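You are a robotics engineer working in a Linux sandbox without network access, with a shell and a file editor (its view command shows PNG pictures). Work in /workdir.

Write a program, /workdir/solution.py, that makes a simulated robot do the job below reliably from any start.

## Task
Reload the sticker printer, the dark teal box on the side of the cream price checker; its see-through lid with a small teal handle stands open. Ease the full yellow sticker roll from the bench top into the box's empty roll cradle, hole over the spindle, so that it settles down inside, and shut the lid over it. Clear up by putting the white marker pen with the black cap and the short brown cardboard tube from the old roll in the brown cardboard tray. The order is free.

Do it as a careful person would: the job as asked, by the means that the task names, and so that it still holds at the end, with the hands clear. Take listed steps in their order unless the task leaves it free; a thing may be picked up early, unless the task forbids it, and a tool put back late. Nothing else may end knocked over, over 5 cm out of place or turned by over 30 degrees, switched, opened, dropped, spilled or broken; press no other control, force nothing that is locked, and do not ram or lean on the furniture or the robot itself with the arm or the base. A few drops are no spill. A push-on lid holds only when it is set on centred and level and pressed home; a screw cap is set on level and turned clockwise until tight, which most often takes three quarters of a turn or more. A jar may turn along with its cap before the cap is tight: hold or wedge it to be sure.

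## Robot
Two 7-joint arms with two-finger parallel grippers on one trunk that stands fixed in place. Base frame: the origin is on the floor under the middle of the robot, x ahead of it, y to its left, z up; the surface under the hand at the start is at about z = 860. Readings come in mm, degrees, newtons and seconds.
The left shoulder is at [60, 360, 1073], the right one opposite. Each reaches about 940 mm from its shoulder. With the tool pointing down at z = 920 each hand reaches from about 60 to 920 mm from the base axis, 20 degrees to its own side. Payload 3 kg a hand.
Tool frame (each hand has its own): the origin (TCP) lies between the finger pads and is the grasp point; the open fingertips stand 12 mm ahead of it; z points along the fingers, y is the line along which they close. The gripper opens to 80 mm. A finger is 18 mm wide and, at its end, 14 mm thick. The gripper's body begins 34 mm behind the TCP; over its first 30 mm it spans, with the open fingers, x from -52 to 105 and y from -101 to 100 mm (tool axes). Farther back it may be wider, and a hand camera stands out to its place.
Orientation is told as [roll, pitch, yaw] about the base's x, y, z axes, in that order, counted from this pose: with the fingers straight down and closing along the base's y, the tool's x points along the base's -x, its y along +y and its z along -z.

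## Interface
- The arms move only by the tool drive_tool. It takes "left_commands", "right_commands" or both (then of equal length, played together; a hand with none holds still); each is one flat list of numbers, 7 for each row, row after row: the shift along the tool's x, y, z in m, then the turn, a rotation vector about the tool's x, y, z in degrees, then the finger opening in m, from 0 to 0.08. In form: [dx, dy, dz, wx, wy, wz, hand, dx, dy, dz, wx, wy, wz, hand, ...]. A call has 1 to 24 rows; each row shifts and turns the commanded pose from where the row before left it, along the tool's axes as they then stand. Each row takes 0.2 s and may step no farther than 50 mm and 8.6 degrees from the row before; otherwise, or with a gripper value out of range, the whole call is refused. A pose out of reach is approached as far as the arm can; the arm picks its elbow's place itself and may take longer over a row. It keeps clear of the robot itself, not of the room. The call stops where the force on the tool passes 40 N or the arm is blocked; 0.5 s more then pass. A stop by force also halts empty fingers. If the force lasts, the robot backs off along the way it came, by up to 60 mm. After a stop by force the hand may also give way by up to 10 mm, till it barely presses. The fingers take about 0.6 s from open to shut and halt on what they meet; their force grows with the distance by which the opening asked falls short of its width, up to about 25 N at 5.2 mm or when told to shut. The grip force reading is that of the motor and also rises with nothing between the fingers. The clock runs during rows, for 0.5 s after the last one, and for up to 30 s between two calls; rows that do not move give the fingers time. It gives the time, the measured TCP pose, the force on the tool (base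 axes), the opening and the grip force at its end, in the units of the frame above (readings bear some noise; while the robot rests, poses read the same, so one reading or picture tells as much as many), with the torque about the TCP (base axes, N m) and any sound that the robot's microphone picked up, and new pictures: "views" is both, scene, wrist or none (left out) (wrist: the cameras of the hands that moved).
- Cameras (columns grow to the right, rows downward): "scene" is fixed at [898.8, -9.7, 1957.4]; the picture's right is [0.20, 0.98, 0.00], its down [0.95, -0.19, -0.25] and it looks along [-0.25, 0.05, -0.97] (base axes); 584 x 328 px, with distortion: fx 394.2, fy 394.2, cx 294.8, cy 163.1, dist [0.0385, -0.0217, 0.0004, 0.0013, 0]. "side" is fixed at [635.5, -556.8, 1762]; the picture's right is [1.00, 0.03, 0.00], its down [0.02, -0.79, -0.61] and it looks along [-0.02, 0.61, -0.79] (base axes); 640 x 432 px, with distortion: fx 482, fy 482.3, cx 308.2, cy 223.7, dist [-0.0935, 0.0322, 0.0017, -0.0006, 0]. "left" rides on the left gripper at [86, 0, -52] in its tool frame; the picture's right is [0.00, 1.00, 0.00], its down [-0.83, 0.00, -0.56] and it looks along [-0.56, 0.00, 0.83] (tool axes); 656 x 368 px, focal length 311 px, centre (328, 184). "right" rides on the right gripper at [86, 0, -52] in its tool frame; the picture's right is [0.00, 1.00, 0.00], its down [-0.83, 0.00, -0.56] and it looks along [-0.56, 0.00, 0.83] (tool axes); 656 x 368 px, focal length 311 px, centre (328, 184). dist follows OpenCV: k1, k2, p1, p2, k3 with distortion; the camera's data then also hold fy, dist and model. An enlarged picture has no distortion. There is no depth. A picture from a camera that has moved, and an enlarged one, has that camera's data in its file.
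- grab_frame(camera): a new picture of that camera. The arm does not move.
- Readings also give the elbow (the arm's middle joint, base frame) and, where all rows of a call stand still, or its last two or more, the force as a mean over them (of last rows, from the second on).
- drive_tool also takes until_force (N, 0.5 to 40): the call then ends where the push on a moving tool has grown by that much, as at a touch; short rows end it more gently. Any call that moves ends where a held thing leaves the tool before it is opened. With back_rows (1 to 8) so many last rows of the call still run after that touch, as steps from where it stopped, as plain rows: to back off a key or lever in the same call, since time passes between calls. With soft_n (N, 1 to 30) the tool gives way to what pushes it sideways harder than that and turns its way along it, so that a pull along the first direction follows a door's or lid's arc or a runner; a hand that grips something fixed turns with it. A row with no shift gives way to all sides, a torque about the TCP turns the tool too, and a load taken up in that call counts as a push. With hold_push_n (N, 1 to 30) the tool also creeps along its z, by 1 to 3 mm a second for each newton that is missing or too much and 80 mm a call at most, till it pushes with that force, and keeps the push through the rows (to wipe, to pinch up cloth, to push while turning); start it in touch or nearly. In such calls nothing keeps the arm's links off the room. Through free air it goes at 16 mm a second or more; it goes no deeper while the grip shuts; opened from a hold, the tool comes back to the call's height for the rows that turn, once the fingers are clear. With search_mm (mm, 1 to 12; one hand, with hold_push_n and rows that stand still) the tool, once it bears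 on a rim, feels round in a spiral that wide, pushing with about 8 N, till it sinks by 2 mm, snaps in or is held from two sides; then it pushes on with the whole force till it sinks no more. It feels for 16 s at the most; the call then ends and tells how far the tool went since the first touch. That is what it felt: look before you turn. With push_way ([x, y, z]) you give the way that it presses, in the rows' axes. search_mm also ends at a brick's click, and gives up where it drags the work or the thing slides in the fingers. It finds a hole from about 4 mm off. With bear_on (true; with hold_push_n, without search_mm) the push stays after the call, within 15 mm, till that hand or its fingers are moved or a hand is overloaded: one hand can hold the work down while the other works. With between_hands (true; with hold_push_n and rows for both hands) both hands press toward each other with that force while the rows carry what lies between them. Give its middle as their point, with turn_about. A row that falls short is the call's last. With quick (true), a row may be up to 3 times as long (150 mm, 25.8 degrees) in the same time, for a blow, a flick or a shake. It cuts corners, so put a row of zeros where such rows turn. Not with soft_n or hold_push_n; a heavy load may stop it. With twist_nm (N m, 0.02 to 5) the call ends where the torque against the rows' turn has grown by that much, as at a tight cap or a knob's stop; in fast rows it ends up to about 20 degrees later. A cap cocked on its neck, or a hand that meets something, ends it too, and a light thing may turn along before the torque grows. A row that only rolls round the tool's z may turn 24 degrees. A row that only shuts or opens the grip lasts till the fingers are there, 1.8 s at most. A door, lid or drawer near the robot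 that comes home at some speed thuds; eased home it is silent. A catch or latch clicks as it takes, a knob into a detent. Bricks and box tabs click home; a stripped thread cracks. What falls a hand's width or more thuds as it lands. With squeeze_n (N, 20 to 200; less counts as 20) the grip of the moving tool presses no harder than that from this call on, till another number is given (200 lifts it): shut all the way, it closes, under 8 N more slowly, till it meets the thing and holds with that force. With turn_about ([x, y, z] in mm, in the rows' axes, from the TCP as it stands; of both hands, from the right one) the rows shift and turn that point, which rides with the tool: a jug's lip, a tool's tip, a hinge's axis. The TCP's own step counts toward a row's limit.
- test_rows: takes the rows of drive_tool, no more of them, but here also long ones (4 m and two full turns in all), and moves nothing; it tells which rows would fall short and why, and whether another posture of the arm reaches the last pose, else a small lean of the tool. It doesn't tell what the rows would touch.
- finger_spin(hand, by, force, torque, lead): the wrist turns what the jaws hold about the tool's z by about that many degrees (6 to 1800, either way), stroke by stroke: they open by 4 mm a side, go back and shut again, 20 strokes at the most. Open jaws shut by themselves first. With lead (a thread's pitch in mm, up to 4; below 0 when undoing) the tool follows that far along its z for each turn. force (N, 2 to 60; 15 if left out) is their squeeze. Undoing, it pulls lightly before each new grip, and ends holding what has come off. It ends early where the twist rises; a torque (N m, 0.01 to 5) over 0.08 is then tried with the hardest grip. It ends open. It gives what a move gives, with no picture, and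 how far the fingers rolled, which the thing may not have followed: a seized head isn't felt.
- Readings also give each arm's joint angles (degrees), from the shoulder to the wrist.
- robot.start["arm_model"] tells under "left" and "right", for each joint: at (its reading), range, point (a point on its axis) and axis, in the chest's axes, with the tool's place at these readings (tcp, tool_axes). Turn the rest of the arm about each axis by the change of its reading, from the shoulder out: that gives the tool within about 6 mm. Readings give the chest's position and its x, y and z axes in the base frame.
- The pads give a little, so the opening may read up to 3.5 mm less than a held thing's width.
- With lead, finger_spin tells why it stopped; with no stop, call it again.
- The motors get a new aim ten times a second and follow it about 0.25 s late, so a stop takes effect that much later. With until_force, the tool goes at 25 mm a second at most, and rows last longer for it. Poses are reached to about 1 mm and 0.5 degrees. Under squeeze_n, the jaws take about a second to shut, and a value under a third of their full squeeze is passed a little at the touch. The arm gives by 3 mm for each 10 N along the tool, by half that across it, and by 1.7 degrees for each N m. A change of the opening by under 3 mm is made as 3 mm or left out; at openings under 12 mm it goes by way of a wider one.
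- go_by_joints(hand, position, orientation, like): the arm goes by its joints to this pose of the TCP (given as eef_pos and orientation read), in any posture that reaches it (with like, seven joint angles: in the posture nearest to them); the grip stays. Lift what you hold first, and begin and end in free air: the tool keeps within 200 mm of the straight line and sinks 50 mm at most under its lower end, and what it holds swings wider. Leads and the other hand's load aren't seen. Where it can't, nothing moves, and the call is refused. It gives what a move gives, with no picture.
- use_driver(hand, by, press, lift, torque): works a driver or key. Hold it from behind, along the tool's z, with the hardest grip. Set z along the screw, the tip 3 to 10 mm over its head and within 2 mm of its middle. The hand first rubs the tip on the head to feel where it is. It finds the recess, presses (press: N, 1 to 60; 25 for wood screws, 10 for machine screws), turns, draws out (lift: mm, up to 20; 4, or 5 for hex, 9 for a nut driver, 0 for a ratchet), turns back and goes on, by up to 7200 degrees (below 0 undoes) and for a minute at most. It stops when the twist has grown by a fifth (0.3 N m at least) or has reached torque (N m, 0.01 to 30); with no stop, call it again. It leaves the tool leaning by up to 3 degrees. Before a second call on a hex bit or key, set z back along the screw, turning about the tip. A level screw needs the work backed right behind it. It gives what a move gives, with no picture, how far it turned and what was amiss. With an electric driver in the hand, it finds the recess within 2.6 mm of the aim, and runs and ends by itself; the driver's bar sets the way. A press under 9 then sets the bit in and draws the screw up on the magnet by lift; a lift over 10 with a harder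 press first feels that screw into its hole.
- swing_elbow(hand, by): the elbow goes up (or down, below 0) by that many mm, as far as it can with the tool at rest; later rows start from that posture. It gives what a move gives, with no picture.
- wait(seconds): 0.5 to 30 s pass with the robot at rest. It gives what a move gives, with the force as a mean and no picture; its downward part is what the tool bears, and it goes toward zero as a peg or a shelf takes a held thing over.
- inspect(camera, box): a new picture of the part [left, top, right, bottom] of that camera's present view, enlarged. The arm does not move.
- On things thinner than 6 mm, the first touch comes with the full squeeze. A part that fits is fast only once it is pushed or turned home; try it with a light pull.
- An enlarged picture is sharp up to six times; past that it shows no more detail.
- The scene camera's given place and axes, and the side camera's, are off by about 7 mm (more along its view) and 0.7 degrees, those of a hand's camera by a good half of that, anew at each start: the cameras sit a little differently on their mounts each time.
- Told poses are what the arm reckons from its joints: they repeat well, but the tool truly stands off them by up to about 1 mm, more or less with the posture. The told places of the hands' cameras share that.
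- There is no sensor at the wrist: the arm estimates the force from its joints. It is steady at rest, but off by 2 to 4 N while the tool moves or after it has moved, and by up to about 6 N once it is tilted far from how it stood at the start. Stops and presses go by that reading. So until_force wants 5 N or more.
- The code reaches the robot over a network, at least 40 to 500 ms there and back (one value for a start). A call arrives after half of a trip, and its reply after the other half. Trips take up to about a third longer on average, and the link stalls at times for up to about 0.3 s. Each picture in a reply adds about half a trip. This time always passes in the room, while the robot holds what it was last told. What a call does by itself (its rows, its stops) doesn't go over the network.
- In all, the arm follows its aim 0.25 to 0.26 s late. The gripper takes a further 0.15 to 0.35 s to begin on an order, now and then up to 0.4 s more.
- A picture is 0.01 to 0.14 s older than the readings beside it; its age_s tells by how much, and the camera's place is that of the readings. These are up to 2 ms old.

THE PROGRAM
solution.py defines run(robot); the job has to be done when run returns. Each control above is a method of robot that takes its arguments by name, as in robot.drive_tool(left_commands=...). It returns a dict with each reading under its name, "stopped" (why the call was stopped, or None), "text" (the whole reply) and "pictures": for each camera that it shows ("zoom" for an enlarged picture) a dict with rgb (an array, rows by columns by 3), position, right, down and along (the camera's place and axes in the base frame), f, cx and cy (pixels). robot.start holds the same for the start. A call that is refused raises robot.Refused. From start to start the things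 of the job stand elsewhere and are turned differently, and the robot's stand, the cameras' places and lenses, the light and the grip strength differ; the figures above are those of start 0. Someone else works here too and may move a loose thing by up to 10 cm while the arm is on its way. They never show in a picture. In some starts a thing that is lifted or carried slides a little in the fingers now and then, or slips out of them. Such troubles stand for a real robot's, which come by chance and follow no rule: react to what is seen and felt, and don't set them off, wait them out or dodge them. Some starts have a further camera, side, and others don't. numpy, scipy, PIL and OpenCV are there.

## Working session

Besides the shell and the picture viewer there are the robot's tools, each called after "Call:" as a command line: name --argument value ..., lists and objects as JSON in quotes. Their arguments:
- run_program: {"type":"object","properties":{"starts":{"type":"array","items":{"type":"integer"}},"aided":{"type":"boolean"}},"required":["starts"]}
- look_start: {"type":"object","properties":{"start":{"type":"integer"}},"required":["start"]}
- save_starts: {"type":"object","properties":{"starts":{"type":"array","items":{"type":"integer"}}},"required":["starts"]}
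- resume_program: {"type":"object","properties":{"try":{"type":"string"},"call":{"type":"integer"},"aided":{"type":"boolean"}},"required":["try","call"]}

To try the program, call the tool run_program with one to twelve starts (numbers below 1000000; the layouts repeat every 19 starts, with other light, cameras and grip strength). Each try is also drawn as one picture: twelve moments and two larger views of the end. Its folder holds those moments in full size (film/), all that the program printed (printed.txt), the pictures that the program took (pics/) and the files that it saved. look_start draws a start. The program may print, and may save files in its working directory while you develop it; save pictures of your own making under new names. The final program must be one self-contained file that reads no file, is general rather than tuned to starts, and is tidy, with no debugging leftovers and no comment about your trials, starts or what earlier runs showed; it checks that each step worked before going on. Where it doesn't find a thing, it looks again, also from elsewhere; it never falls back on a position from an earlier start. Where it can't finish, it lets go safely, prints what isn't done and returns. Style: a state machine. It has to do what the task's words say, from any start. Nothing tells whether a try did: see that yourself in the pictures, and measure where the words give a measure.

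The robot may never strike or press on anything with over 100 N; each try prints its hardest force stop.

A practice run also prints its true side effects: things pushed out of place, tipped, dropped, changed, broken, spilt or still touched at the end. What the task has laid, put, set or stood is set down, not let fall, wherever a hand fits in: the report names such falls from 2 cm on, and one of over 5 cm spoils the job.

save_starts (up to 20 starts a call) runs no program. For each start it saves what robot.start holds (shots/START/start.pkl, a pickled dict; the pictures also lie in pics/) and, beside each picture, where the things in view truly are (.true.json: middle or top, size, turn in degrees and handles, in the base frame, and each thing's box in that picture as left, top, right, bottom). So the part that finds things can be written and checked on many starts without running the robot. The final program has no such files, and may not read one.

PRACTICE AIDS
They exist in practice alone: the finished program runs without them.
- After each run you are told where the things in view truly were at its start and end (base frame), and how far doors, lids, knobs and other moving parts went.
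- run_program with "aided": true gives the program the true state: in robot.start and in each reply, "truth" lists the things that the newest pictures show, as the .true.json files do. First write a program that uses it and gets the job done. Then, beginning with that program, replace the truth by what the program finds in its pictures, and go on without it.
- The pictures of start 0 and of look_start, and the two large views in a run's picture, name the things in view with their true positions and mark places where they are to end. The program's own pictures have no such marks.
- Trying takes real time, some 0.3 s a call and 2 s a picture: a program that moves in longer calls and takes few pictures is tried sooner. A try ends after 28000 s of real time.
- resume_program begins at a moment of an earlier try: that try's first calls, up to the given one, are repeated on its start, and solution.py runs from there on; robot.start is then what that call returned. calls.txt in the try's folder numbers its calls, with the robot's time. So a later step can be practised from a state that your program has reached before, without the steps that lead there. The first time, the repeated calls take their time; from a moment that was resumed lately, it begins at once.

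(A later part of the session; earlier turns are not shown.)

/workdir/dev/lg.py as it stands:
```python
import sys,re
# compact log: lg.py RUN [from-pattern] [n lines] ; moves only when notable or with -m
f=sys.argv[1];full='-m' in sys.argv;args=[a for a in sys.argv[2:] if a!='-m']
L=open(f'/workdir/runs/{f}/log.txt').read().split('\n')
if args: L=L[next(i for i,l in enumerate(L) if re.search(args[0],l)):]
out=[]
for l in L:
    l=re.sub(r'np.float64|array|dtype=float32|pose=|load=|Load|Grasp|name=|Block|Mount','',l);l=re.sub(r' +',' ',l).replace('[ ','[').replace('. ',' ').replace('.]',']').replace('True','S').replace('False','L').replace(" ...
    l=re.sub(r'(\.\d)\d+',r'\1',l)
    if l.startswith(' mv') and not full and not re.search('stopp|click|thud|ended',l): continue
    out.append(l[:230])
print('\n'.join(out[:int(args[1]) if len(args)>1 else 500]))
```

Call:
run_program --starts '[110,111,112,113,114,115,116,117,118,122,125]'

```text
start 110: the program ran to its end; ended at 169 s after 93 calls; force stops 0; side effects: none; picture: runs/018_start110/film.png
truly, at the start (base frame, mm): sticker roll middle [741.0, 141.0, 882.0], turned -158.0 degrees; sticker roll bay top [667.0, -224.0, 905.0], turned 180.0 degrees; sticker roll lid middle [667.0, -288.0, 1013.0], turned to 105.0 degrees (shut 0.0, open 105.0); marker pen middle [815.0, 294.0, 869.0], turned -48.0 degrees; cardboard delivery tray middle [900.0, 150.0, 887.0], turned 180.0 degrees; empty roll core middle [549.0, 220.0, 882.0], turned -165.0 degrees; print button middle [737.0, -217.0, 1011.0], slid to -0.0 (shut 0.0, open 3.0); power button middle [793.0, -217.0, 1011.0], slid to -0.0 (shut 0.0, open 3.0); green tea price tag middle [650.0, -542.0, 1105.0], turned 180.0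 degrees; green tea bottle middle [683.0, -606.0, 1203.0], turned 148.0 degrees; green tea bottle middle [619.0, -609.0, 1203.0], turned -172.0 degrees; green tea bottle middle [555.0, -612.0, 1203.0], turned 165.0 degrees; green tea bottle middle [747.0, -612.0, 1203.0], turned 170.0 degrees; green tea bottle middle [491.0, -606.0, 1203.0], turned -166.0 degrees; green tea bottle middle [703.0, -605.0, 1425.0], turned -169.0 degrees; green tea bottle middle [642.0, -612.0, 1425.0], turned 155.0 degrees
truly, at the end (base frame, mm): sticker roll middle [669.0, -226.0, 927.0], turned 132.0 degrees; sticker roll bay top [667.0, -224.0, 905.0], turned 180.0 degrees; sticker roll lid middle [667.0, -217.0, 959.0], turned to -0.0 degrees (shut 0.0, open 105.0); marker pen middle [886.0, 179.0, 873.0], turned 179.0 degrees; cardboard delivery tray middle [900.0, 150.0, 887.0], turned 180.0 degrees; empty roll core middle [877.0, 128.0, 886.0], turned -172.0 degrees; print button middle [737.0, -217.0, 1011.0], slid to -0.0 (shut 0.0, open 3.0); power button middle [793.0, -217.0, 1011.0], slid to -0.0 (shut 0.0, open 3.0); battery pack middle [604.0, -220.0, 897.0], turned 180.0 degrees; green tea price tag middle [650.0, -542.0, 1105.0], turned 180.0 degrees; sponge middle [610.0, 10.0, 876.0]; green tea bottle middle [491.0, -606.0, 1203.0], turned -166.0 degrees; green tea bottle middle [555.0, -612.0, 1203.0], turned 165.0 degrees; green tea bottle middle [619.0, -609.0, 1203.0], turned -172.0 degrees
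truly, parts that move: sticker roll lid turns from 0 (shut) to 105 (open) degrees: 105 at the start, -0 to 105 on the way, -0 at the end; print button slides from 0 (shut) to 3 (open) mm: -0 at the start, -0 to -0 on the way, -0 at the end; power button slides from 0 (shut) to 3 (open) mm: -0 at the start, -0 to -0 on the way, -0 at the end; kitchen scale tare button slides from 0 (shut) to 2 (open) mm: -0 at the start, -0 to -0 on the way, -0 at the end; spares drawer slides from 0 (shut) to 330 (open) mm: 0 at the start, 0 to 0 on the way, 0 at the end; stationery drawer slides from 0 (shut) to 330 (open) mm: 0 at the start, 0 to 0 on the way, 0 at the end
The job is done.

start 111: the program ran to its end; ended at 192 s after 115 calls; force stops 0; side effects: none; picture: runs/018_start111/film.png
truly, at the start (base frame, mm): sticker roll middle [575.0, 86.0, 882.0], turned -74.0 degrees; sticker roll bay top [668.0, -274.0, 905.0], turned -180.0 degrees; sticker roll lid middle [667.0, -338.0, 1013.0], turned to 105.0 degrees (shut 0.0, open 105.0); marker pen middle [863.0, 211.0, 869.0], turned -12.0 degrees; cardboard delivery tray middle [900.0, 100.0, 887.0], turned -180.0 degrees; empty roll core middle [551.0, 171.0, 882.0], turned 117.0 degrees; print button middle [737.0, -267.0, 1011.0], slid to -0.0 (shut 0.0, open 3.0); power button middle [793.0, -267.0, 1011.0], slid to -0.0 (shut 0.0, open 3.0); green tea price tag middle [650.0, -592.0, 1105.0], turned -180.0 degrees; battery pack middle [605.0, -270.0, 897.0], turned -180.0 degrees; green tea bottle middle [491.0, -656.0, 1203.0], turned -166.0 degrees; green tea bottle middle [555.0, -662.0, 1203.0], turned 165.0 degrees; bottle cap middle [491.0, -656.0, 1272.0], turned -166.0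 degrees; bottle cap middle [555.0, -662.0, 1272.0], turned 165.0 degrees; green tea bottle middle [619.0, -659.0, 1203.0], turned -172.0 degrees; bottle cap middle [619.0, -659.0, 1272.0], turned -172.0 degrees
truly, at the end (base frame, mm): sticker roll middle [665.0, -274.0, 927.0], turned -146.0 degrees; sticker roll bay top [668.0, -274.0, 905.0], turned -180.0 degrees; sticker roll lid middle [667.0, -267.0, 959.0], turned to 0.0 degrees (shut 0.0, open 105.0); marker pen middle [873.0, 122.0, 873.0], turned 1.0 degrees; cardboard delivery tray middle [900.0, 100.0, 887.0], turned 180.0 degrees; empty roll core middle [840.0, 76.0, 886.0], turned 105.0 degrees; print button middle [737.0, -267.0, 1011.0], slid to -0.0 (shut 0.0, open 3.0); power button middle [793.0, -267.0, 1011.0], slid to -0.0 (shut 0.0, open 3.0); battery pack middle [605.0, -270.0, 897.0], turned -180.0 degrees; sponge middle [610.0, -40.0, 876.0]; green tea price tag middle [650.0, -592.0, 1105.0], turned -180.0 degrees
truly, parts that move: sticker roll lid turns from 0 (shut) to 105 (open) degrees: 105 at the start, 0 to 105 on the way, 0 at the end; print button slides from 0 (shut) to 3 (open) mm: -0 at the start, -0 to -0 on the way, -0 at the end; power button slides from 0 (shut) to 3 (open) mm: -0 at the start, -0 to -0 on the way, -0 at the end; spares drawer slides from 0 (shut) to 330 (open) mm: 0 at the start, 0 to 0 on the way, 0 at the end; kitchen scale tare button slides from 0 (shut) to 2 (open) mm: -0 at the start, -0 to -0 on the way, -0 at the end; stationery drawer slides from 0 (shut) to 330 (open) mm: 0 at the start, 0 to 0 on the way, 0 at the end
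take: the roll slipped out of the fingers
The job is done.

start 112: the program ran to its end; ended at 158 s after 97 calls; force stops 0; side effects: none; picture: runs/018_start112/film.png
truly, at the start (base frame, mm): sticker roll middle [621.0, 138.0, 882.0], turned -43.0 degrees; sticker roll bay top [667.0, -224.0, 905.0], turned 180.0 degrees; sticker roll lid middle [667.0, -288.0, 1013.0], turned to 105.0 degrees (shut 0.0, open 105.0); marker pen middle [853.0, 296.0, 869.0], turned -136.0 degrees; cardboard delivery tray middle [900.0, 150.0, 887.0], turned 180.0 degrees; empty roll core middle [738.0, 225.0, 882.0], turned 38.0 degrees; print button middle [737.0, -217.0, 1011.0], slid to -0.0 (shut 0.0, open 3.0); power button middle [793.0, -217.0, 1011.0], slid to -0.0 (shut 0.0, open 3.0); green tea price tag middle [650.0, -542.0, 1105.0], turned 180.0 degrees; bottle cap middle [683.0, -606.0, 1272.0], turned 148.0 degrees; green tea bottle middle [683.0, -606.0, 1203.0], turned 148.0 degrees; green tea bottle middle [619.0, -609.0, 1203.0], turned -172.0 degrees; battery pack middle [604.0, -220.0, 897.0], turned 180.0 degrees; green tea bottle middle [555.0, -612.0, 1203.0], turned 165.0 degrees; bottle cap middle [747.0, -612.0, 1272.0], turned 170.0 degrees; green tea bottle middle [747.0, -612.0, 1203.0], turned 170.0 degrees
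truly, at the end (base frame, mm): sticker roll middle [667.0, -224.0, 927.0], turned -116.0 degrees; sticker roll bay top [667.0, -224.0, 905.0], turned 180.0 degrees; sticker roll lid middle [667.0, -217.0, 959.0], turned to 0.0 degrees (shut 0.0, open 105.0); marker pen middle [890.0, 174.0, 873.0], turned -180.0 degrees; cardboard delivery tray middle [900.0, 150.0, 887.0], turned 180.0 degrees; empty roll core middle [876.0, 125.0, 886.0], turned 17.0 degrees; print button middle [737.0, -217.0, 1011.0], slid to -0.0 (shut 0.0, open 3.0); power button middle [793.0, -217.0, 1011.0], slid to -0.0 (shut 0.0, open 3.0); battery pack middle [604.0, -220.0, 897.0], turned 180.0 degrees; green tea price tag middle [650.0, -542.0, 1105.0], turned 180.0 degrees; sponge middle [610.0, 10.0, 876.0]; green tea bottle middle [491.0, -606.0, 1203.0], turned -166.0 degrees; green tea bottle middle [555.0, -612.0, 1203.0], turned 165.0 degrees; green tea bottle middle [619.0, -609.0, 1203.0], turned -172.0 degrees
truly, parts that move: sticker roll lid turns from 0 (shut) to 105 (open) degrees: 105 at the start, 0 to 105 on the way, 0 at the end; print button slides from 0 (shut) to 3 (open) mm: -0 at the start, -0 to -0 on the way, -0 at the end; power button slides from 0 (shut) to 3 (open) mm: -0 at the start, -0 to -0 on the way, -0 at the end; kitchen scale tare button slides from 0 (shut) to 2 (open) mm: -0 at the start, -0 to -0 on the way, -0 at the end; spares drawer slides from 0 (shut) to 330 (open) mm: 0 at the start, 0 to 0 on the way, 0 at the end; stationery drawer slides from 0 (shut) to 330 (open) mm: 0 at the start, 0 to 0 on the way, 0 at the end
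The job is done.

start 113: the program ran to its end; ended at 245 s after 126 calls; force stops 0; side effects: none; picture: runs/018_start113/film.png
truly, at the start (base frame, mm): sticker roll middle [686.0, 178.0, 882.0], turned -128.0 degrees; sticker roll bay top [667.0, -224.0, 905.0], turned 180.0 degrees; sticker roll lid middle [667.0, -288.0, 1013.0], turned to 105.0 degrees (shut 0.0, open 105.0); marker pen middle [944.0, 317.0, 869.0], turned -6.0 degrees; cardboard delivery tray middle [900.0, 150.0, 887.0], turned 180.0 degrees; empty roll core middle [844.0, 323.0, 882.0], turned 19.0 degrees; green tea price tag middle [650.0, -542.0, 1105.0], turned 180.0 degrees; print button middle [737.0, -217.0, 1011.0], slid to -0.0 (shut 0.0, open 3.0); power button middle [793.0, -217.0, 1011.0], slid to -0.0 (shut 0.0, open 3.0); battery pack middle [604.0, -220.0, 897.0], turned 180.0 degrees; green tea bottle middle [747.0, -612.0, 1203.0], turned 170.0 degrees; green tea bottle middle [811.0, -609.0, 1203.0], turned 155.0 degrees; sponge middle [610.0, 10.0, 876.0]; grape tea bottle middle [562.0, -596.0, 971.0], turned 170.0 degrees; grape tea bottle middle [494.0, -598.0, 971.0], turned -172.0 degrees; grape tea bottle middle [630.0, -600.0, 971.0], turned 180.0 degrees
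truly, at the end (base frame, mm): sticker roll middle [667.0, -223.0, 927.0], turned 159.0 degrees; sticker roll bay top [667.0, -224.0, 905.0], turned 180.0 degrees; sticker roll lid middle [667.0, -217.0, 959.0], turned to 0.0 degrees (shut 0.0, open 105.0); marker pen middle [882.0, 145.0, 874.0], turned -32.0 degrees; cardboard delivery tray middle [900.0, 150.0, 887.0], turned 180.0 degrees; empty roll core middle [842.0, 123.0, 886.0], turned -15.0 degrees; print button middle [737.0, -217.0, 1011.0], slid to -0.0 (shut 0.0, open 3.0); power button middle [793.0, -217.0, 1011.0], slid to -0.0 (shut 0.0, open 3.0); battery pack middle [604.0, -220.0, 897.0], turned 180.0 degrees; green tea price tag middle [650.0, -542.0, 1105.0], turned 180.0 degrees; sponge middle [610.0, 10.0, 876.0]
truly, parts that move: sticker roll lid turns from 0 (shut) to 105 (open) degrees: 105 at the start, 0 to 105 on the way, 0 at the end; print button slides from 0 (shut) to 3 (open) mm: -0 at the start, -0 to -0 on the way, -0 at the end; power button slides from 0 (shut) to 3 (open) mm: -0 at the start, -0 to -0 on the way, -0 at the end; kitchen scale tare button slides from 0 (shut) to 2 (open) mm: -0 at the start, -0 to -0 on the way, -0 at the end; spares drawer slides from 0 (shut) to 330 (open) mm: 0 at the start, 0 to 0 on the way, 0 at the end; stationery drawer slides from 0 (shut) to 330 (open) mm: 0 at the start, 0 to 0 on the way, 0 at the end
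take: the fingers missed the pen
plan: no hand can get at the pen
plan: no hand can get at the pen
plan: no hand can get at the pen
plan: no hand can get at the pen
The job is done.

start 114: the program ran to its end; ended at 149 s after 93 calls; force stops 0; side effects: none; picture: runs/018_start114/film.png
truly, at the start (base frame, mm): sticker roll middle [741.0, 93.0, 882.0], turned 124.0 degrees; sticker roll bay top [667.0, -224.0, 905.0], turned 180.0 degrees; sticker roll lid middle [667.0, -288.0, 1013.0], turned to 105.0 degrees (shut 0.0, open 105.0); marker pen middle [874.0, 314.0, 869.0], turned -33.0 degrees; cardboard delivery tray middle [900.0, 150.0, 887.0], turned 180.0 degrees; empty roll core middle [677.0, 281.0, 882.0], turned -95.0 degrees; print button middle [737.0, -217.0, 1011.0], slid to -0.0 (shut 0.0, open 3.0); power button middle [793.0, -217.0, 1011.0], slid to -0.0 (shut 0.0, open 3.0); green tea price tag middle [650.0, -542.0, 1105.0], turned 180.0 degrees; battery pack middle [604.0, -220.0, 897.0], turned 180.0 degrees; bottle cap middle [683.0, -606.0, 1272.0], turned 148.0 degrees; green tea bottle middle [619.0, -609.0, 1203.0], turned -172.0 degrees; green tea bottle middle [683.0, -606.0, 1203.0], turned 148.0 degrees; green tea bottle middle [555.0, -612.0, 1203.0], turned 165.0 degrees; green tea bottle middle [491.0, -606.0, 1203.0], turned -166.0 degrees; bottle cap middle [747.0, -612.0, 1272.0], turned 170.0 degrees
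truly, at the end (base frame, mm): sticker roll middle [665.0, -225.0, 927.0], turned 65.0 degrees; sticker roll bay top [667.0, -224.0, 905.0], turned 180.0 degrees; sticker roll lid middle [667.0, -217.0, 959.0], turned to -0.0 degrees (shut 0.0, open 105.0); marker pen middle [903.0, 175.0, 873.0], turned 1.0 degrees; cardboard delivery tray middle [900.0, 149.0, 887.0], turned 180.0 degrees; empty roll core middle [877.0, 128.0, 886.0], turned -113.0 degrees; print button middle [737.0, -217.0, 1011.0], slid to -0.0 (shut 0.0, open 3.0); power button middle [793.0, -217.0, 1011.0], slid to -0.0 (shut 0.0, open 3.0); battery pack middle [604.0, -220.0, 897.0], turned 180.0 degrees; green tea price tag middle [650.0, -542.0, 1105.0], turned 180.0 degrees; sponge middle [610.0, 10.0, 876.0]; green tea bottle middle [491.0, -606.0, 1203.0], turned -166.0 degrees; green tea bottle middle [555.0, -612.0, 1203.0], turned 165.0 degrees; green tea bottle middle [619.0, -609.0, 1203.0], turned -172.0 degrees
truly, parts that move: sticker roll lid turns from 0 (shut) to 105 (open) degrees: 105 at the start, -0 to 105 on the way, -0 at the end; print button slides from 0 (shut) to 3 (open) mm: -0 at the start, -0 to -0 on the way, -0 at the end; power button slides from 0 (shut) to 3 (open) mm: -0 at the start, -0 to -0 on the way, -0 at the end; kitchen scale tare button slides from 0 (shut) to 2 (open) mm: -0 at the start, -0 to -0 on the way, -0 at the end; spares drawer slides from 0 (shut) to 330 (open) mm: 0 at the start, 0 to 0 on the way, 0 at the end; stationery drawer slides from 0 (shut) to 330 (open) mm: 0 at the start, 0 to 0 on the way, 0 at the end
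The job is done.

start 115: the program ran to its end; ended at 206 s after 112 calls; force stops 0; side effects: none; picture: runs/018_start115/film.png
truly, at the start (base frame, mm): sticker roll middle [755.0, 167.0, 882.0], turned 139.0 degrees; sticker roll bay top [717.0, -224.0, 905.0], turned 180.0 degrees; sticker roll lid middle [717.0, -288.0, 1013.0], turned to 105.0 degrees (shut 0.0, open 105.0); marker pen middle [830.0, 292.0, 869.0], turned 8.0 degrees; cardboard delivery tray middle [950.0, 150.0, 887.0], turned 180.0 degrees; empty roll core middle [811.0, 95.0, 882.0], turned -51.0 degrees; battery pack middle [654.0, -220.0, 897.0], turned 180.0 degrees; print button middle [787.0, -217.0, 1011.0], slid to -0.0 (shut 0.0, open 3.0); sponge middle [660.0, 10.0, 876.0]; power button middle [843.0, -217.0, 1011.0], slid to -0.0 (shut 0.0, open 3.0); green tea price tag middle [700.0, -542.0, 1105.0], turned 180.0 degrees; green tea bottle middle [541.0, -606.0, 1203.0], turned -166.0 degrees; bottle cap middle [541.0, -606.0, 1272.0], turned -166.0 degrees; green tea bottle middle [605.0, -612.0, 1203.0], turned 165.0 degrees; green tea bottle middle [380.0, -607.0, 1203.0], turned -164.0 degrees; bottle cap middle [605.0, -612.0, 1272.0], turned 165.0 degrees
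truly, at the end (base frame, mm): sticker roll middle [717.0, -225.0, 927.0], turned 68.0 degrees; sticker roll bay top [717.0, -224.0, 905.0], turned 180.0 degrees; sticker roll lid middle [717.0, -217.0, 959.0], turned to -0.0 degrees (shut 0.0, open 105.0); marker pen middle [881.0, 255.0, 868.0], turned 7.0 degrees; cardboard delivery tray middle [950.0, 149.0, 887.0], turned 180.0 degrees; empty roll core middle [890.0, 139.0, 886.0], turned -49.0 degrees; print button middle [787.0, -217.0, 1011.0], slid to -0.0 (shut 0.0, open 3.0); battery pack middle [654.0, -220.0, 897.0], turned 180.0 degrees; power button middle [843.0, -217.0, 1011.0], slid to -0.0 (shut 0.0, open 3.0); green tea price tag middle [700.0, -542.0, 1105.0], turned 180.0 degrees; sponge middle [660.0, 10.0, 876.0]; green tea bottle middle [541.0, -606.0, 1203.0], turned -166.0 degrees; bottle cap middle [541.0, -606.0, 1272.0], turned -166.0 degrees; green tea bottle middle [605.0, -612.0, 1203.0], turned 165.0 degrees; bottle cap middle [605.0, -612.0, 1272.0], turned 165.0 degrees; green tea bottle middle [669.0, -609.0, 1203.0], turned -172.0 degrees
truly, parts that move: sticker roll lid turns from 0 (shut) to 105 (open) degrees: 105 at the start, -0 to 105 on the way, -0 at the end; print button slides from 0 (shut) to 3 (open) mm: -0 at the start, -0 to -0 on the way, -0 at the end; power button slides from 0 (shut) to 3 (open) mm: -0 at the start, -0 to -0 on the way, -0 at the end; kitchen scale tare button slides from 0 (shut) to 2 (open) mm: -0 at the start, -0 to -0 on the way, -0 at the end; spares drawer slides from 0 (shut) to 330 (open) mm: 0 at the start, 0 to 0 on the way, 0 at the end; stationery drawer slides from 0 (shut) to 330 (open) mm: 0 at the start, 0 to 0 on the way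, 0 at the end
approach: the pen is no longer where it was
plan: no hand can get at the pen
plan: no hand can get at the pen
plan: no hand can get at the pen
plan: no hand can get at the pen
plan: no hand can get at the pen
plan: no hand can get at the pen
plan: no hand can get at the pen
plan: no hand can get at the pen
plan: no hand can get at the pen
Not done: the pen isn't in the tray

start 116: the program ran to its end; ended at 197 s after 94 calls; force stops 0; side effects: none; picture: runs/018_start116/film.png
truly, at the start (base frame, mm): sticker roll middle [581.0, 139.0, 882.0], turned -155.0 degrees; sticker roll bay top [667.0, -224.0, 905.0], turned 180.0 degrees; sticker roll lid middle [667.0, -288.0, 1013.0], turned to 105.0 degrees (shut 0.0, open 105.0); marker pen middle [761.0, 293.0, 869.0], turned 89.0 degrees; cardboard delivery tray middle [900.0, 150.0, 887.0], turned 180.0 degrees; empty roll core middle [593.0, 222.0, 882.0], turned -19.0 degrees; print button middle [737.0, -217.0, 1011.0], slid to -0.0 (shut 0.0, open 3.0); battery pack middle [604.0, -220.0, 897.0], turned 180.0 degrees; green tea price tag middle [650.0, -542.0, 1105.0], turned 180.0 degrees; power button middle [793.0, -217.0, 1011.0], slid to -0.0 (shut 0.0, open 3.0); green tea bottle middle [491.0, -606.0, 1203.0], turned -166.0 degrees; green tea bottle middle [555.0, -612.0, 1203.0], turned 165.0 degrees; bottle cap middle [555.0, -612.0, 1272.0], turned 165.0 degrees; green tea bottle middle [619.0, -609.0, 1203.0], turned -172.0 degrees; bottle cap middle [619.0, -609.0, 1272.0], turned -172.0 degrees; green tea bottle middle [683.0, -606.0, 1203.0], turned 148.0 degrees
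truly, at the end (base frame, mm): sticker roll middle [669.0, -226.0, 927.0], turned 132.0 degrees; sticker roll bay top [667.0, -224.0, 905.0], turned 180.0 degrees; sticker roll lid middle [667.0, -217.0, 959.0], turned to -0.0 degrees (shut 0.0, open 105.0); marker pen middle [885.0, 172.0, 873.0], turned -1.0 degrees; cardboard delivery tray middle [900.0, 150.0, 887.0], turned 180.0 degrees; empty roll core middle [876.0, 126.0, 886.0], turned -28.0 degrees; print button middle [737.0, -217.0, 1011.0], slid to -0.0 (shut 0.0, open 3.0); power button middle [793.0, -217.0, 1011.0], slid to -0.0 (shut 0.0, open 3.0); battery pack middle [604.0, -220.0, 897.0], turned 180.0 degrees; green tea price tag middle [650.0, -542.0, 1105.0], turned 180.0 degrees; sponge middle [610.0, 10.0, 876.0]; green tea bottle middle [491.0, -606.0, 1203.0], turned -166.0 degrees; green tea bottle middle [555.0, -612.0, 1203.0], turned 165.0 degrees; bottle cap middle [555.0, -612.0, 1272.0], turned 165.0 degrees; green tea bottle middle [619.0, -609.0, 1203.0], turned -172.0 degrees; bottle cap middle [619.0, -609.0, 1272.0], turned -172.0 degrees
truly, parts that move: sticker roll lid turns from 0 (shut) to 105 (open) degrees: 105 at the start, -0 to 105 on the way, -0 at the end; print button slides from 0 (shut) to 3 (open) mm: -0 at the start, -0 to -0 on the way, -0 at the end; power button slides from 0 (shut) to 3 (open) mm: -0 at the start, -0 to -0 on the way, -0 at the end; kitchen scale tare button slides from 0 (shut) to 2 (open) mm: -0 at the start, -0 to -0 on the way, -0 at the end; spares drawer slides from 0 (shut) to 330 (open) mm: 0 at the start, 0 to 0 on the way, 0 at the end; stationery drawer slides from 0 (shut) to 330 (open) mm: 0 at the start, 0 to 0 on the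 way, 0 at the end
The job is done.

start 117: the program ran to its end; ended at 160 s after 98 calls; force stops 0; side effects: none; picture: runs/018_start117/film.png
truly, at the start (base frame, mm): sticker roll middle [738.0, 55.0, 882.0], turned 140.0 degrees; sticker roll bay top [668.0, -224.0, 905.0], turned -180.0 degrees; sticker roll lid middle [667.0, -288.0, 1013.0], turned to 105.0 degrees (shut 0.0, open 105.0); marker pen middle [954.0, 286.0, 869.0], turned -21.0 degrees; cardboard delivery tray middle [900.0, 150.0, 887.0], turned -180.0 degrees; empty roll core middle [663.0, 270.0, 882.0], turned 42.0 degrees; green tea price tag middle [650.0, -542.0, 1105.0], turned -180.0 degrees; green tea bottle middle [491.0, -606.0, 1203.0], turned -166.0 degrees; green tea bottle middle [555.0, -612.0, 1203.0], turned 165.0 degrees; green tea bottle middle [619.0, -609.0, 1203.0], turned -172.0 degrees; print button middle [737.0, -217.0, 1011.0], slid to -0.0 (shut 0.0, open 3.0); green tea bottle middle [683.0, -606.0, 1203.0], turned 148.0 degrees; battery pack middle [605.0, -220.0, 897.0], turned -180.0 degrees; power button middle [793.0, -217.0, 1011.0], slid to -0.0 (shut 0.0, open 3.0); green tea price tag middle [280.0, -542.0, 1105.0], turned -180.0 degrees; green tea bottle middle [747.0, -612.0, 1203.0], turned 170.0 degrees
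truly, at the end (base frame, mm): sticker roll middle [669.0, -222.0, 927.0], turned 76.0 degrees; sticker roll bay top [668.0, -224.0, 905.0], turned -180.0 degrees; sticker roll lid middle [667.0, -217.0, 959.0], turned to -0.0 degrees (shut 0.0, open 105.0); marker pen middle [888.0, 171.0, 873.0], turned -3.0 degrees; cardboard delivery tray middle [900.0, 150.0, 887.0], turned -180.0 degrees; empty roll core middle [875.0, 125.0, 886.0], turned 17.0 degrees; print button middle [737.0, -217.0, 1011.0], slid to -0.0 (shut 0.0, open 3.0); power button middle [793.0, -217.0, 1011.0], slid to -0.0 (shut 0.0, open 3.0); battery pack middle [605.0, -220.0, 897.0], turned -180.0 degrees; green tea price tag middle [650.0, -542.0, 1105.0], turned -180.0 degrees; sponge middle [610.0, 10.0, 876.0]; green tea bottle middle [491.0, -606.0, 1203.0], turned -166.0 degrees; green tea bottle middle [555.0, -612.0, 1203.0], turned 165.0 degrees; green tea bottle middle [619.0, -609.0, 1203.0], turned -172.0 degrees
truly, parts that move: sticker roll lid turns from 0 (shut) to 105 (open) degrees: 105 at the start, -0 to 105 on the way, -0 at the end; print button slides from 0 (shut) to 3 (open) mm: -0 at the start, -0 to -0 on the way, -0 at the end; power button slides from 0 (shut) to 3 (open) mm: -0 at the start, -0 to -0 on the way, -0 at the end; kitchen scale tare button slides from 0 (shut) to 2 (open) mm: -0 at the start, -0 to -0 on the way, -0 at the end; spares drawer slides from 0 (shut) to 330 (open) mm: 0 at the start, 0 to 0 on the way, 0 at the end; stationery drawer slides from 0 (shut) to 330 (open) mm: 0 at the start, 0 to 0 on the way, 0 at the end
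The job is done.

start 118: the program ran to its end; ended at 161 s after 91 calls; force stops 0; side effects: none; picture: runs/018_start118/film.png
truly, at the start (base frame, mm): sticker roll middle [616.0, 147.0, 882.0], turned 6.0 degrees; sticker roll bay top [667.0, -224.0, 905.0], turned 180.0 degrees; sticker roll lid middle [667.0, -288.0, 1013.0], turned to 105.0 degrees (shut 0.0, open 105.0); marker pen middle [829.0, 302.0, 869.0], turned 9.0 degrees; cardboard delivery tray middle [900.0, 150.0, 887.0], turned 180.0 degrees; empty roll core middle [631.0, 253.0, 882.0], turned 13.0 degrees; print button middle [737.0, -217.0, 1011.0], slid to -0.0 (shut 0.0, open 3.0); battery pack middle [604.0, -220.0, 897.0], turned 180.0 degrees; sponge middle [610.0, 10.0, 876.0]; power button middle [793.0, -217.0, 1011.0], slid to -0.0 (shut 0.0, open 3.0); green tea price tag middle [650.0, -542.0, 1105.0], turned 180.0 degrees; green tea bottle middle [491.0, -606.0, 1203.0], turned -166.0 degrees; bottle cap middle [491.0, -606.0, 1272.0], turned -166.0 degrees; green tea bottle middle [555.0, -612.0, 1203.0], turned 165.0 degrees; bottle cap middle [555.0, -612.0, 1272.0], turned 165.0 degrees; green tea bottle middle [619.0, -609.0, 1203.0], turned -172.0 degrees
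truly, at the end (base frame, mm): sticker roll middle [668.0, -224.0, 927.0], turned -67.0 degrees; sticker roll bay top [667.0, -224.0, 905.0], turned 180.0 degrees; sticker roll lid middle [667.0, -217.0, 959.0], turned to -0.0 degrees (shut 0.0, open 105.0); marker pen middle [903.0, 172.0, 873.0], turned -2.0 degrees; cardboard delivery tray middle [900.0, 150.0, 887.0], turned 180.0 degrees; empty roll core middle [877.0, 127.0, 886.0], turned -9.0 degrees; print button middle [737.0, -217.0, 1011.0], slid to -0.0 (shut 0.0, open 3.0); power button middle [793.0, -217.0, 1011.0], slid to -0.0 (shut 0.0, open 3.0); battery pack middle [604.0, -220.0, 897.0], turned 180.0 degrees; green tea price tag middle [650.0, -542.0, 1105.0], turned 180.0 degrees; sponge middle [610.0, 10.0, 876.0]; green tea bottle middle [491.0, -606.0, 1203.0], turned -166.0 degrees; bottle cap middle [491.0, -606.0, 1272.0], turned -166.0 degrees; green tea bottle middle [555.0, -612.0, 1203.0], turned 165.0 degrees; bottle cap middle [555.0, -612.0, 1272.0], turned 165.0 degrees; green tea bottle middle [619.0, -609.0, 1203.0], turned -172.0 degrees
truly, parts that move: sticker roll lid turns from 0 (shut) to 105 (open) degrees: 105 at the start, -0 to 105 on the way, -0 at the end; print button slides from 0 (shut) to 3 (open) mm: -0 at the start, -0 to -0 on the way, -0 at the end; power button slides from 0 (shut) to 3 (open) mm: -0 at the start, -0 to -0 on the way, -0 at the end; kitchen scale tare button slides from 0 (shut) to 2 (open) mm: -0 at the start, -0 to -0 on the way, -0 at the end; spares drawer slides from 0 (shut) to 330 (open) mm: 0 at the start, 0 to 0 on the way, 0 at the end; stationery drawer slides from 0 (shut) to 330 (open) mm: 0 at the start, 0 to 0 on the way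, 0 at the end
The job is done.

start 122: the program ran to its end; ended at 201 s after 93 calls; force stops 0; side effects: none; picture: runs/018_start122/film.png
truly, at the start (base frame, mm): sticker roll middle [725.0, 86.0, 882.0], turned -43.0 degrees; sticker roll bay top [668.0, -224.0, 905.0], turned -180.0 degrees; sticker roll lid middle [667.0, -288.0, 1013.0], turned to 105.0 degrees (shut 0.0, open 105.0); marker pen middle [780.0, 241.0, 869.0], turned -97.0 degrees; cardboard delivery tray middle [946.0, 168.0, 887.0], turned -172.0 degrees; empty roll core middle [590.0, 120.0, 882.0], turned 89.0 degrees; green tea price tag middle [650.0, -542.0, 1105.0], turned -180.0 degrees; green tea bottle middle [619.0, -609.0, 1203.0], turned -172.0 degrees; bottle cap middle [619.0, -609.0, 1272.0], turned -172.0 degrees; green tea bottle middle [555.0, -612.0, 1203.0], turned 165.0 degrees; bottle cap middle [555.0, -612.0, 1272.0], turned 165.0 degrees; green tea bottle middle [491.0, -606.0, 1203.0], turned -166.0 degrees; green tea bottle middle [683.0, -606.0, 1203.0], turned 148.0 degrees; bottle cap middle [683.0, -606.0, 1272.0], turned 148.0 degrees; print button middle [737.0, -217.0, 1011.0], slid to -0.0 (shut 0.0, open 3.0); green tea bottle middle [747.0, -612.0, 1203.0], turned 170.0 degrees
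truly, at the end (base frame, mm): sticker roll middle [666.0, -224.0, 927.0], turned -108.0 degrees; sticker roll bay top [668.0, -224.0, 905.0], turned -180.0 degrees; sticker roll lid middle [667.0, -217.0, 959.0], turned to -0.0 degrees (shut 0.0, open 105.0); marker pen middle [936.0, 187.0, 873.0], turned 0.0 degrees; cardboard delivery tray middle [946.0, 168.0, 887.0], turned -172.0 degrees; empty roll core middle [876.0, 149.0, 886.0], turned 120.0 degrees; print button middle [737.0, -217.0, 1011.0], slid to -0.0 (shut 0.0, open 3.0); power button middle [793.0, -217.0, 1011.0], slid to -0.0 (shut 0.0, open 3.0); battery pack middle [605.0, -220.0, 897.0], turned -180.0 degrees; green tea price tag middle [650.0, -542.0, 1105.0], turned -180.0 degrees; sponge middle [610.0, 10.0, 876.0]; green tea bottle middle [491.0, -606.0, 1203.0], turned -166.0 degrees; green tea bottle middle [555.0, -612.0, 1203.0], turned 165.0 degrees; bottle cap middle [555.0, -612.0, 1272.0], turned 165.0 degrees; green tea bottle middle [619.0, -609.0, 1203.0], turned -172.0 degrees; bottle cap middle [619.0, -609.0, 1272.0], turned -172.0 degrees
truly, parts that move: sticker roll lid turns from 0 (shut) to 105 (open) degrees: 105 at the start, -0 to 105 on the way, -0 at the end; print button slides from 0 (shut) to 3 (open) mm: -0 at the start, -0 to -0 on the way, -0 at the end; power button slides from 0 (shut) to 3 (open) mm: -0 at the start, -0 to -0 on the way, -0 at the end; kitchen scale tare button slides from 0 (shut) to 2 (open) mm: -0 at the start, -0 to -0 on the way, -0 at the end; spares drawer slides from 0 (shut) to 330 (open) mm: 0 at the start, 0 to 0 on the way, 0 at the end; stationery drawer slides from 0 (shut) to 330 (open) mm: 0 at the start, 0 to 0 on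 the way, 0 at the end
The job is done.

start 125: the program ran to its end; ended at 314 s after 175 calls; force stops 0; side effects: marker pen was let fall 3 cm into its place; picture: runs/018_start125/film.png
truly, at the start (base frame, mm): sticker roll middle [722.0, 111.0, 882.0], turned -50.0 degrees; sticker roll bay top [667.0, -224.0, 905.0], turned 180.0 degrees; sticker roll lid middle [667.0, -288.0, 1013.0], turned to 105.0 degrees (shut 0.0, open 105.0); marker pen middle [777.0, 244.0, 869.0], turned -64.0 degrees; cardboard delivery tray middle [976.0, 179.0, 887.0], turned 179.0 degrees; empty roll core middle [667.0, 331.0, 882.0], turned 42.0 degrees; print button middle [737.0, -217.0, 1011.0], slid to -0.0 (shut 0.0, open 3.0); power button middle [793.0, -217.0, 1011.0], slid to -0.0 (shut 0.0, open 3.0); battery pack middle [604.0, -220.0, 897.0], turned 180.0 degrees; green tea price tag middle [650.0, -542.0, 1105.0], turned 180.0 degrees; green tea bottle middle [683.0, -606.0, 1203.0], turned 148.0 degrees; green tea bottle middle [619.0, -609.0, 1203.0], turned -172.0 degrees; bottle cap middle [683.0, -606.0, 1272.0], turned 148.0 degrees; bottle cap middle [619.0, -609.0, 1272.0], turned -172.0 degrees; sponge middle [610.0, 10.0, 876.0]; green tea bottle middle [555.0, -612.0, 1203.0], turned 165.0 degrees
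truly, at the end (base frame, mm): sticker roll middle [666.0, -225.0, 927.0], turned -123.0 degrees; sticker roll bay top [667.0, -224.0, 905.0], turned 180.0 degrees; sticker roll lid middle [667.0, -217.0, 959.0], turned to 0.0 degrees (shut 0.0, open 105.0); marker pen middle [962.0, 204.0, 873.0], turned -180.0 degrees; cardboard delivery tray middle [976.0, 179.0, 887.0], turned 179.0 degrees; empty roll core middle [918.0, 168.0, 886.0], turned 46.0 degrees; print button middle [737.0, -217.0, 1011.0], slid to -0.0 (shut 0.0, open 3.0); power button middle [793.0, -217.0, 1011.0], slid to -0.0 (shut 0.0, open 3.0); battery pack middle [604.0, -220.0, 897.0], turned 180.0 degrees; green tea price tag middle [650.0, -542.0, 1105.0], turned 180.0 degrees; sponge middle [610.0, 10.0, 876.0]; green tea bottle middle [555.0, -612.0, 1203.0], turned 165.0 degrees; bottle cap middle [555.0, -612.0, 1272.0], turned 165.0 degrees; green tea bottle middle [619.0, -609.0, 1203.0], turned -172.0 degrees; bottle cap middle [619.0, -609.0, 1272.0], turned -172.0 degrees
truly, parts that move: sticker roll lid turns from 0 (shut) to 105 (open) degrees: 105 at the start, 0 to 105 on the way, 0 at the end; print button slides from 0 (shut) to 3 (open) mm: -0 at the start, -0 to -0 on the way, -0 at the end; power button slides from 0 (shut) to 3 (open) mm: -0 at the start, -0 to -0 on the way, -0 at the end; kitchen scale tare button slides from 0 (shut) to 2 (open) mm: -0 at the start, -0 to -0 on the way, -0 at the end; spares drawer slides from 0 (shut) to 330 (open) mm: 0 at the start, 0 to 0 on the way, 0 at the end; stationery drawer slides from 0 (shut) to 330 (open) mm: 0 at the start, 0 to 0 on the way, 0 at the end
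set_down: the pen slipped out of the fingers
set_down: the pen slipped out of the fingers
The job is done.
```

```bash
cd /workdir/dev && ls && ls /workdir && wc -l src/*.py && python3 lg.py 018_start115 "STATE plan pen" 60
```

```text
cal.pkl
dbg.txt
e1.py
e2.py
e3.py
e4.py
e5.py
e6.py
e7.py
ed.py
fk.py
geo.py
good_010.py
good_017.py
good_018.py
h.py
idx.py
inj.txt
lay.py
lg.py
lib0.py
lib1.py
lib2.py
lint.py
m1.png
m2.png
mk.py
mont.py
rep.py
show.py
sol.py
src
summ.py
t1.py
t10.py
t11.py
t12.py
t13.py
t14.py
t2.py
t20.py
t21.py
t21b.py
t22.py
t23.py
t24.py
t25.py
t26.py
t27.py
t3.py
t4.py
t5.py
t6.py
t7.py
t8.py
t9.py
dev
pics
runs
shots
solution.py
start0
  207 src/a_head.py
  444 src/b_vision.py
  214 src/c_plan.py
  144 src/d_arm.py
  428 src/e_job.py
 1437 total
STATE plan pen
 plan left tray (([801.9, 289.9, 878.2, 18.5, -4 , 40 ]), opening=(42.0), (pen, centre=([17.1, -0 , 26.3]), axis=([0.8, 0 , 0.6])), cost=(9.8))
STATE approach pen
 pic 7 l [801.8 289.3 922.9 18.5 -4.1 40.1]
 pic 8 l [801.6 290.1 962.3 18.4 -4.1 40 ]
 know {roll: ([755.4, 168.0, 882.0], 0, S), tube: ([811.5, 93.9, 882.0], 0, S), pen: ([883.2, 255.8, 869.0], 7, L)} tray (([950.2, 150.8]), -0.4) sp [659.5 10.6]
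!! approach: the pen is no longer where it was
STATE recover pen
STATE choose pen
STATE aim tube
 pic 9 l [771.2 102.8 1019.1 -13.6 0 34 ]
 know {roll: ([755.1, 168.0, 882.0], 0, S), tube: ([811.5, 95.4, 882.0], 0, S), pen: ([883.2, 255.8, 869.0], 7, L)} tray (([950.2, 150.8]), -0.4) sp [659.5 10.6]
STATE plan tube
 plan left tray (([811.5, 95.4, 897 , 0 , 0 , 30 ]), opening=(50.0), (tube, centre=([-7.5, 0 , 13 ]), axis=([0.5, 0 , -0.9])), cost=(0.9))
STATE approach tube
 pic 10 l [811.1 94.5 941.9 0.2 0.1 30.2]
 know {roll: ([755.1, 168.0, 882.0], 0, S), tube: ([811.0, 95.2, 882.0], 0, S), pen: ([883.2, 255.8, 869.0], 7, L)} tray (([950.2, 150.8]), -0.4) sp [659.5 10.6]
STATE take tube
STATE set_down tube
 pic 11 l [891.2 139.1 945.8 0.2 0.1 29.9]
 know {roll: ([755.1, 168.0, 882.0], 0, S), tube: None, pen: ([883.2, 255.8, 869.0], 7, L)} tray (([950.2, 150.8]), -0.4) sp [659.5 10.6]
STATE check_tray tube
 pic 12 l [910.3 157.5 1069.6 -9.1 0.1 34 ]
 know {roll: ([755.1, 168.0, 882.0], 0, S), tube: ([890.2, 139.2, 885.0], 180, np.S_), pen: ([882.7, 259.1, 869.0], 7, L)} tray (([950.9, 150.4]), 0.4) sp [659.5 10.6]
 know {roll: ([755.1, 168.0, 882.0], 0, S), tube: ([890.7, 139.8, 885.0], 0, S), pen: ([882.7, 259.1, 869.0], 7, L)} tray (([950.9, 150.4]), 0.4) sp [659.5 10.6]
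STATE choose tube
STATE aim roll
 pic 13 r [717.7 150.5 1018.7 26 0 34.1]
 know {roll: ([755.9, 168.5, 882.0], 0, S), tube: ([890.7, 139.8, 885.0], 0, S), pen: ([882.7, 259.1, 869.0], 7, L)} tray (([950.9, 150.4]), 0.4) sp [659.5 10.6]
STATE plan roll
 plan right cradle (([755.9, 168.5, 905.5, 40 , 0 , 45 ]), opening=(74.0), (roll, centre=([-16.6, -0 , 16.6]), axis=([0.7, 0 , -0.7])), cost=(1.6))
STATE approach roll
 pic 14 r [755.6 168.6 951.5 39.9 -0.1 45.1]
 know {roll: ([755.3, 167.7, 882.0], 0, S), tube: ([890.7, 139.8, 885.0], 0, S), pen: ([882.7, 259.1, 869.0], 7, L)} tray (([950.9, 150.4]), 0.4) sp [659.5 10.6]
STATE take roll
STATE seat_roll roll
 pic 15 r [672.4 -193.4 1021.5 -32.6 -0 45.2]
 rolltop [671.6 -192.4 1022.4]
 mv r t 93.2 [718.2 -224.6 966.5 -32.7 0 45 ] err [-0.5 0.5 3.7 -0 -0.1 0.1] gap 50.4 G 42.0 F [-0.5, 0.6, -0.9] E -196 J [66, 32, -56, 118, -34, 16, -95] stopped in row 12 (right hand): the force on the tool changed by as much as
 printer (foot=([717.4, -223.6, 860 ]), yaw=0.3)
STATE check_cradle roll
 pic 16 r [691.8 -208 1071.5 -32.8 -0.1 45 ]
 rolltop [717.6 -224.4 953.8]
STATE choose roll
STATE shut_lid roll
 mv r t 126.3 [715.2 -179.5 992.4 -179.6 0.1 -0.2] err [0.1 0.3 1 0 0 0 ] gap 0.0 G 32.5 F [1.4, 3.0, 4.5] E -288 J [23, 27, -9, 93, 4, 60, 12] click
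STATE choose roll
STATE aim pen
 pic 17 l [842.4 263.3 1033.6 -5 0.1 34.1]
 know {roll: None, tube: ([891.0, 138.0, 885.0], 0, S), pen: ([882.6, 256.9, 869.0], 7, L)} tray (([950.9, 150.4]), 0.4) sp [659.5 10.6]
STATE plan pen
!! plan: no hand can get at the pen
STATE recover pen
STATE choose pen
STATE aim pen
 pic 18 l [842.6 260.2 1033.2 -5.1 0.2 34.1]
 know {roll: None, tube: ([891.1, 138.0, 885.0], 0, S), pen: ([883.0, 257.3, 869.0], 7, L)} tray (([950.9, 150.4]), 0.4) sp [659.5 10.6]
STATE plan pen
!! plan: no hand can get at the pen
STATE recover pen
```

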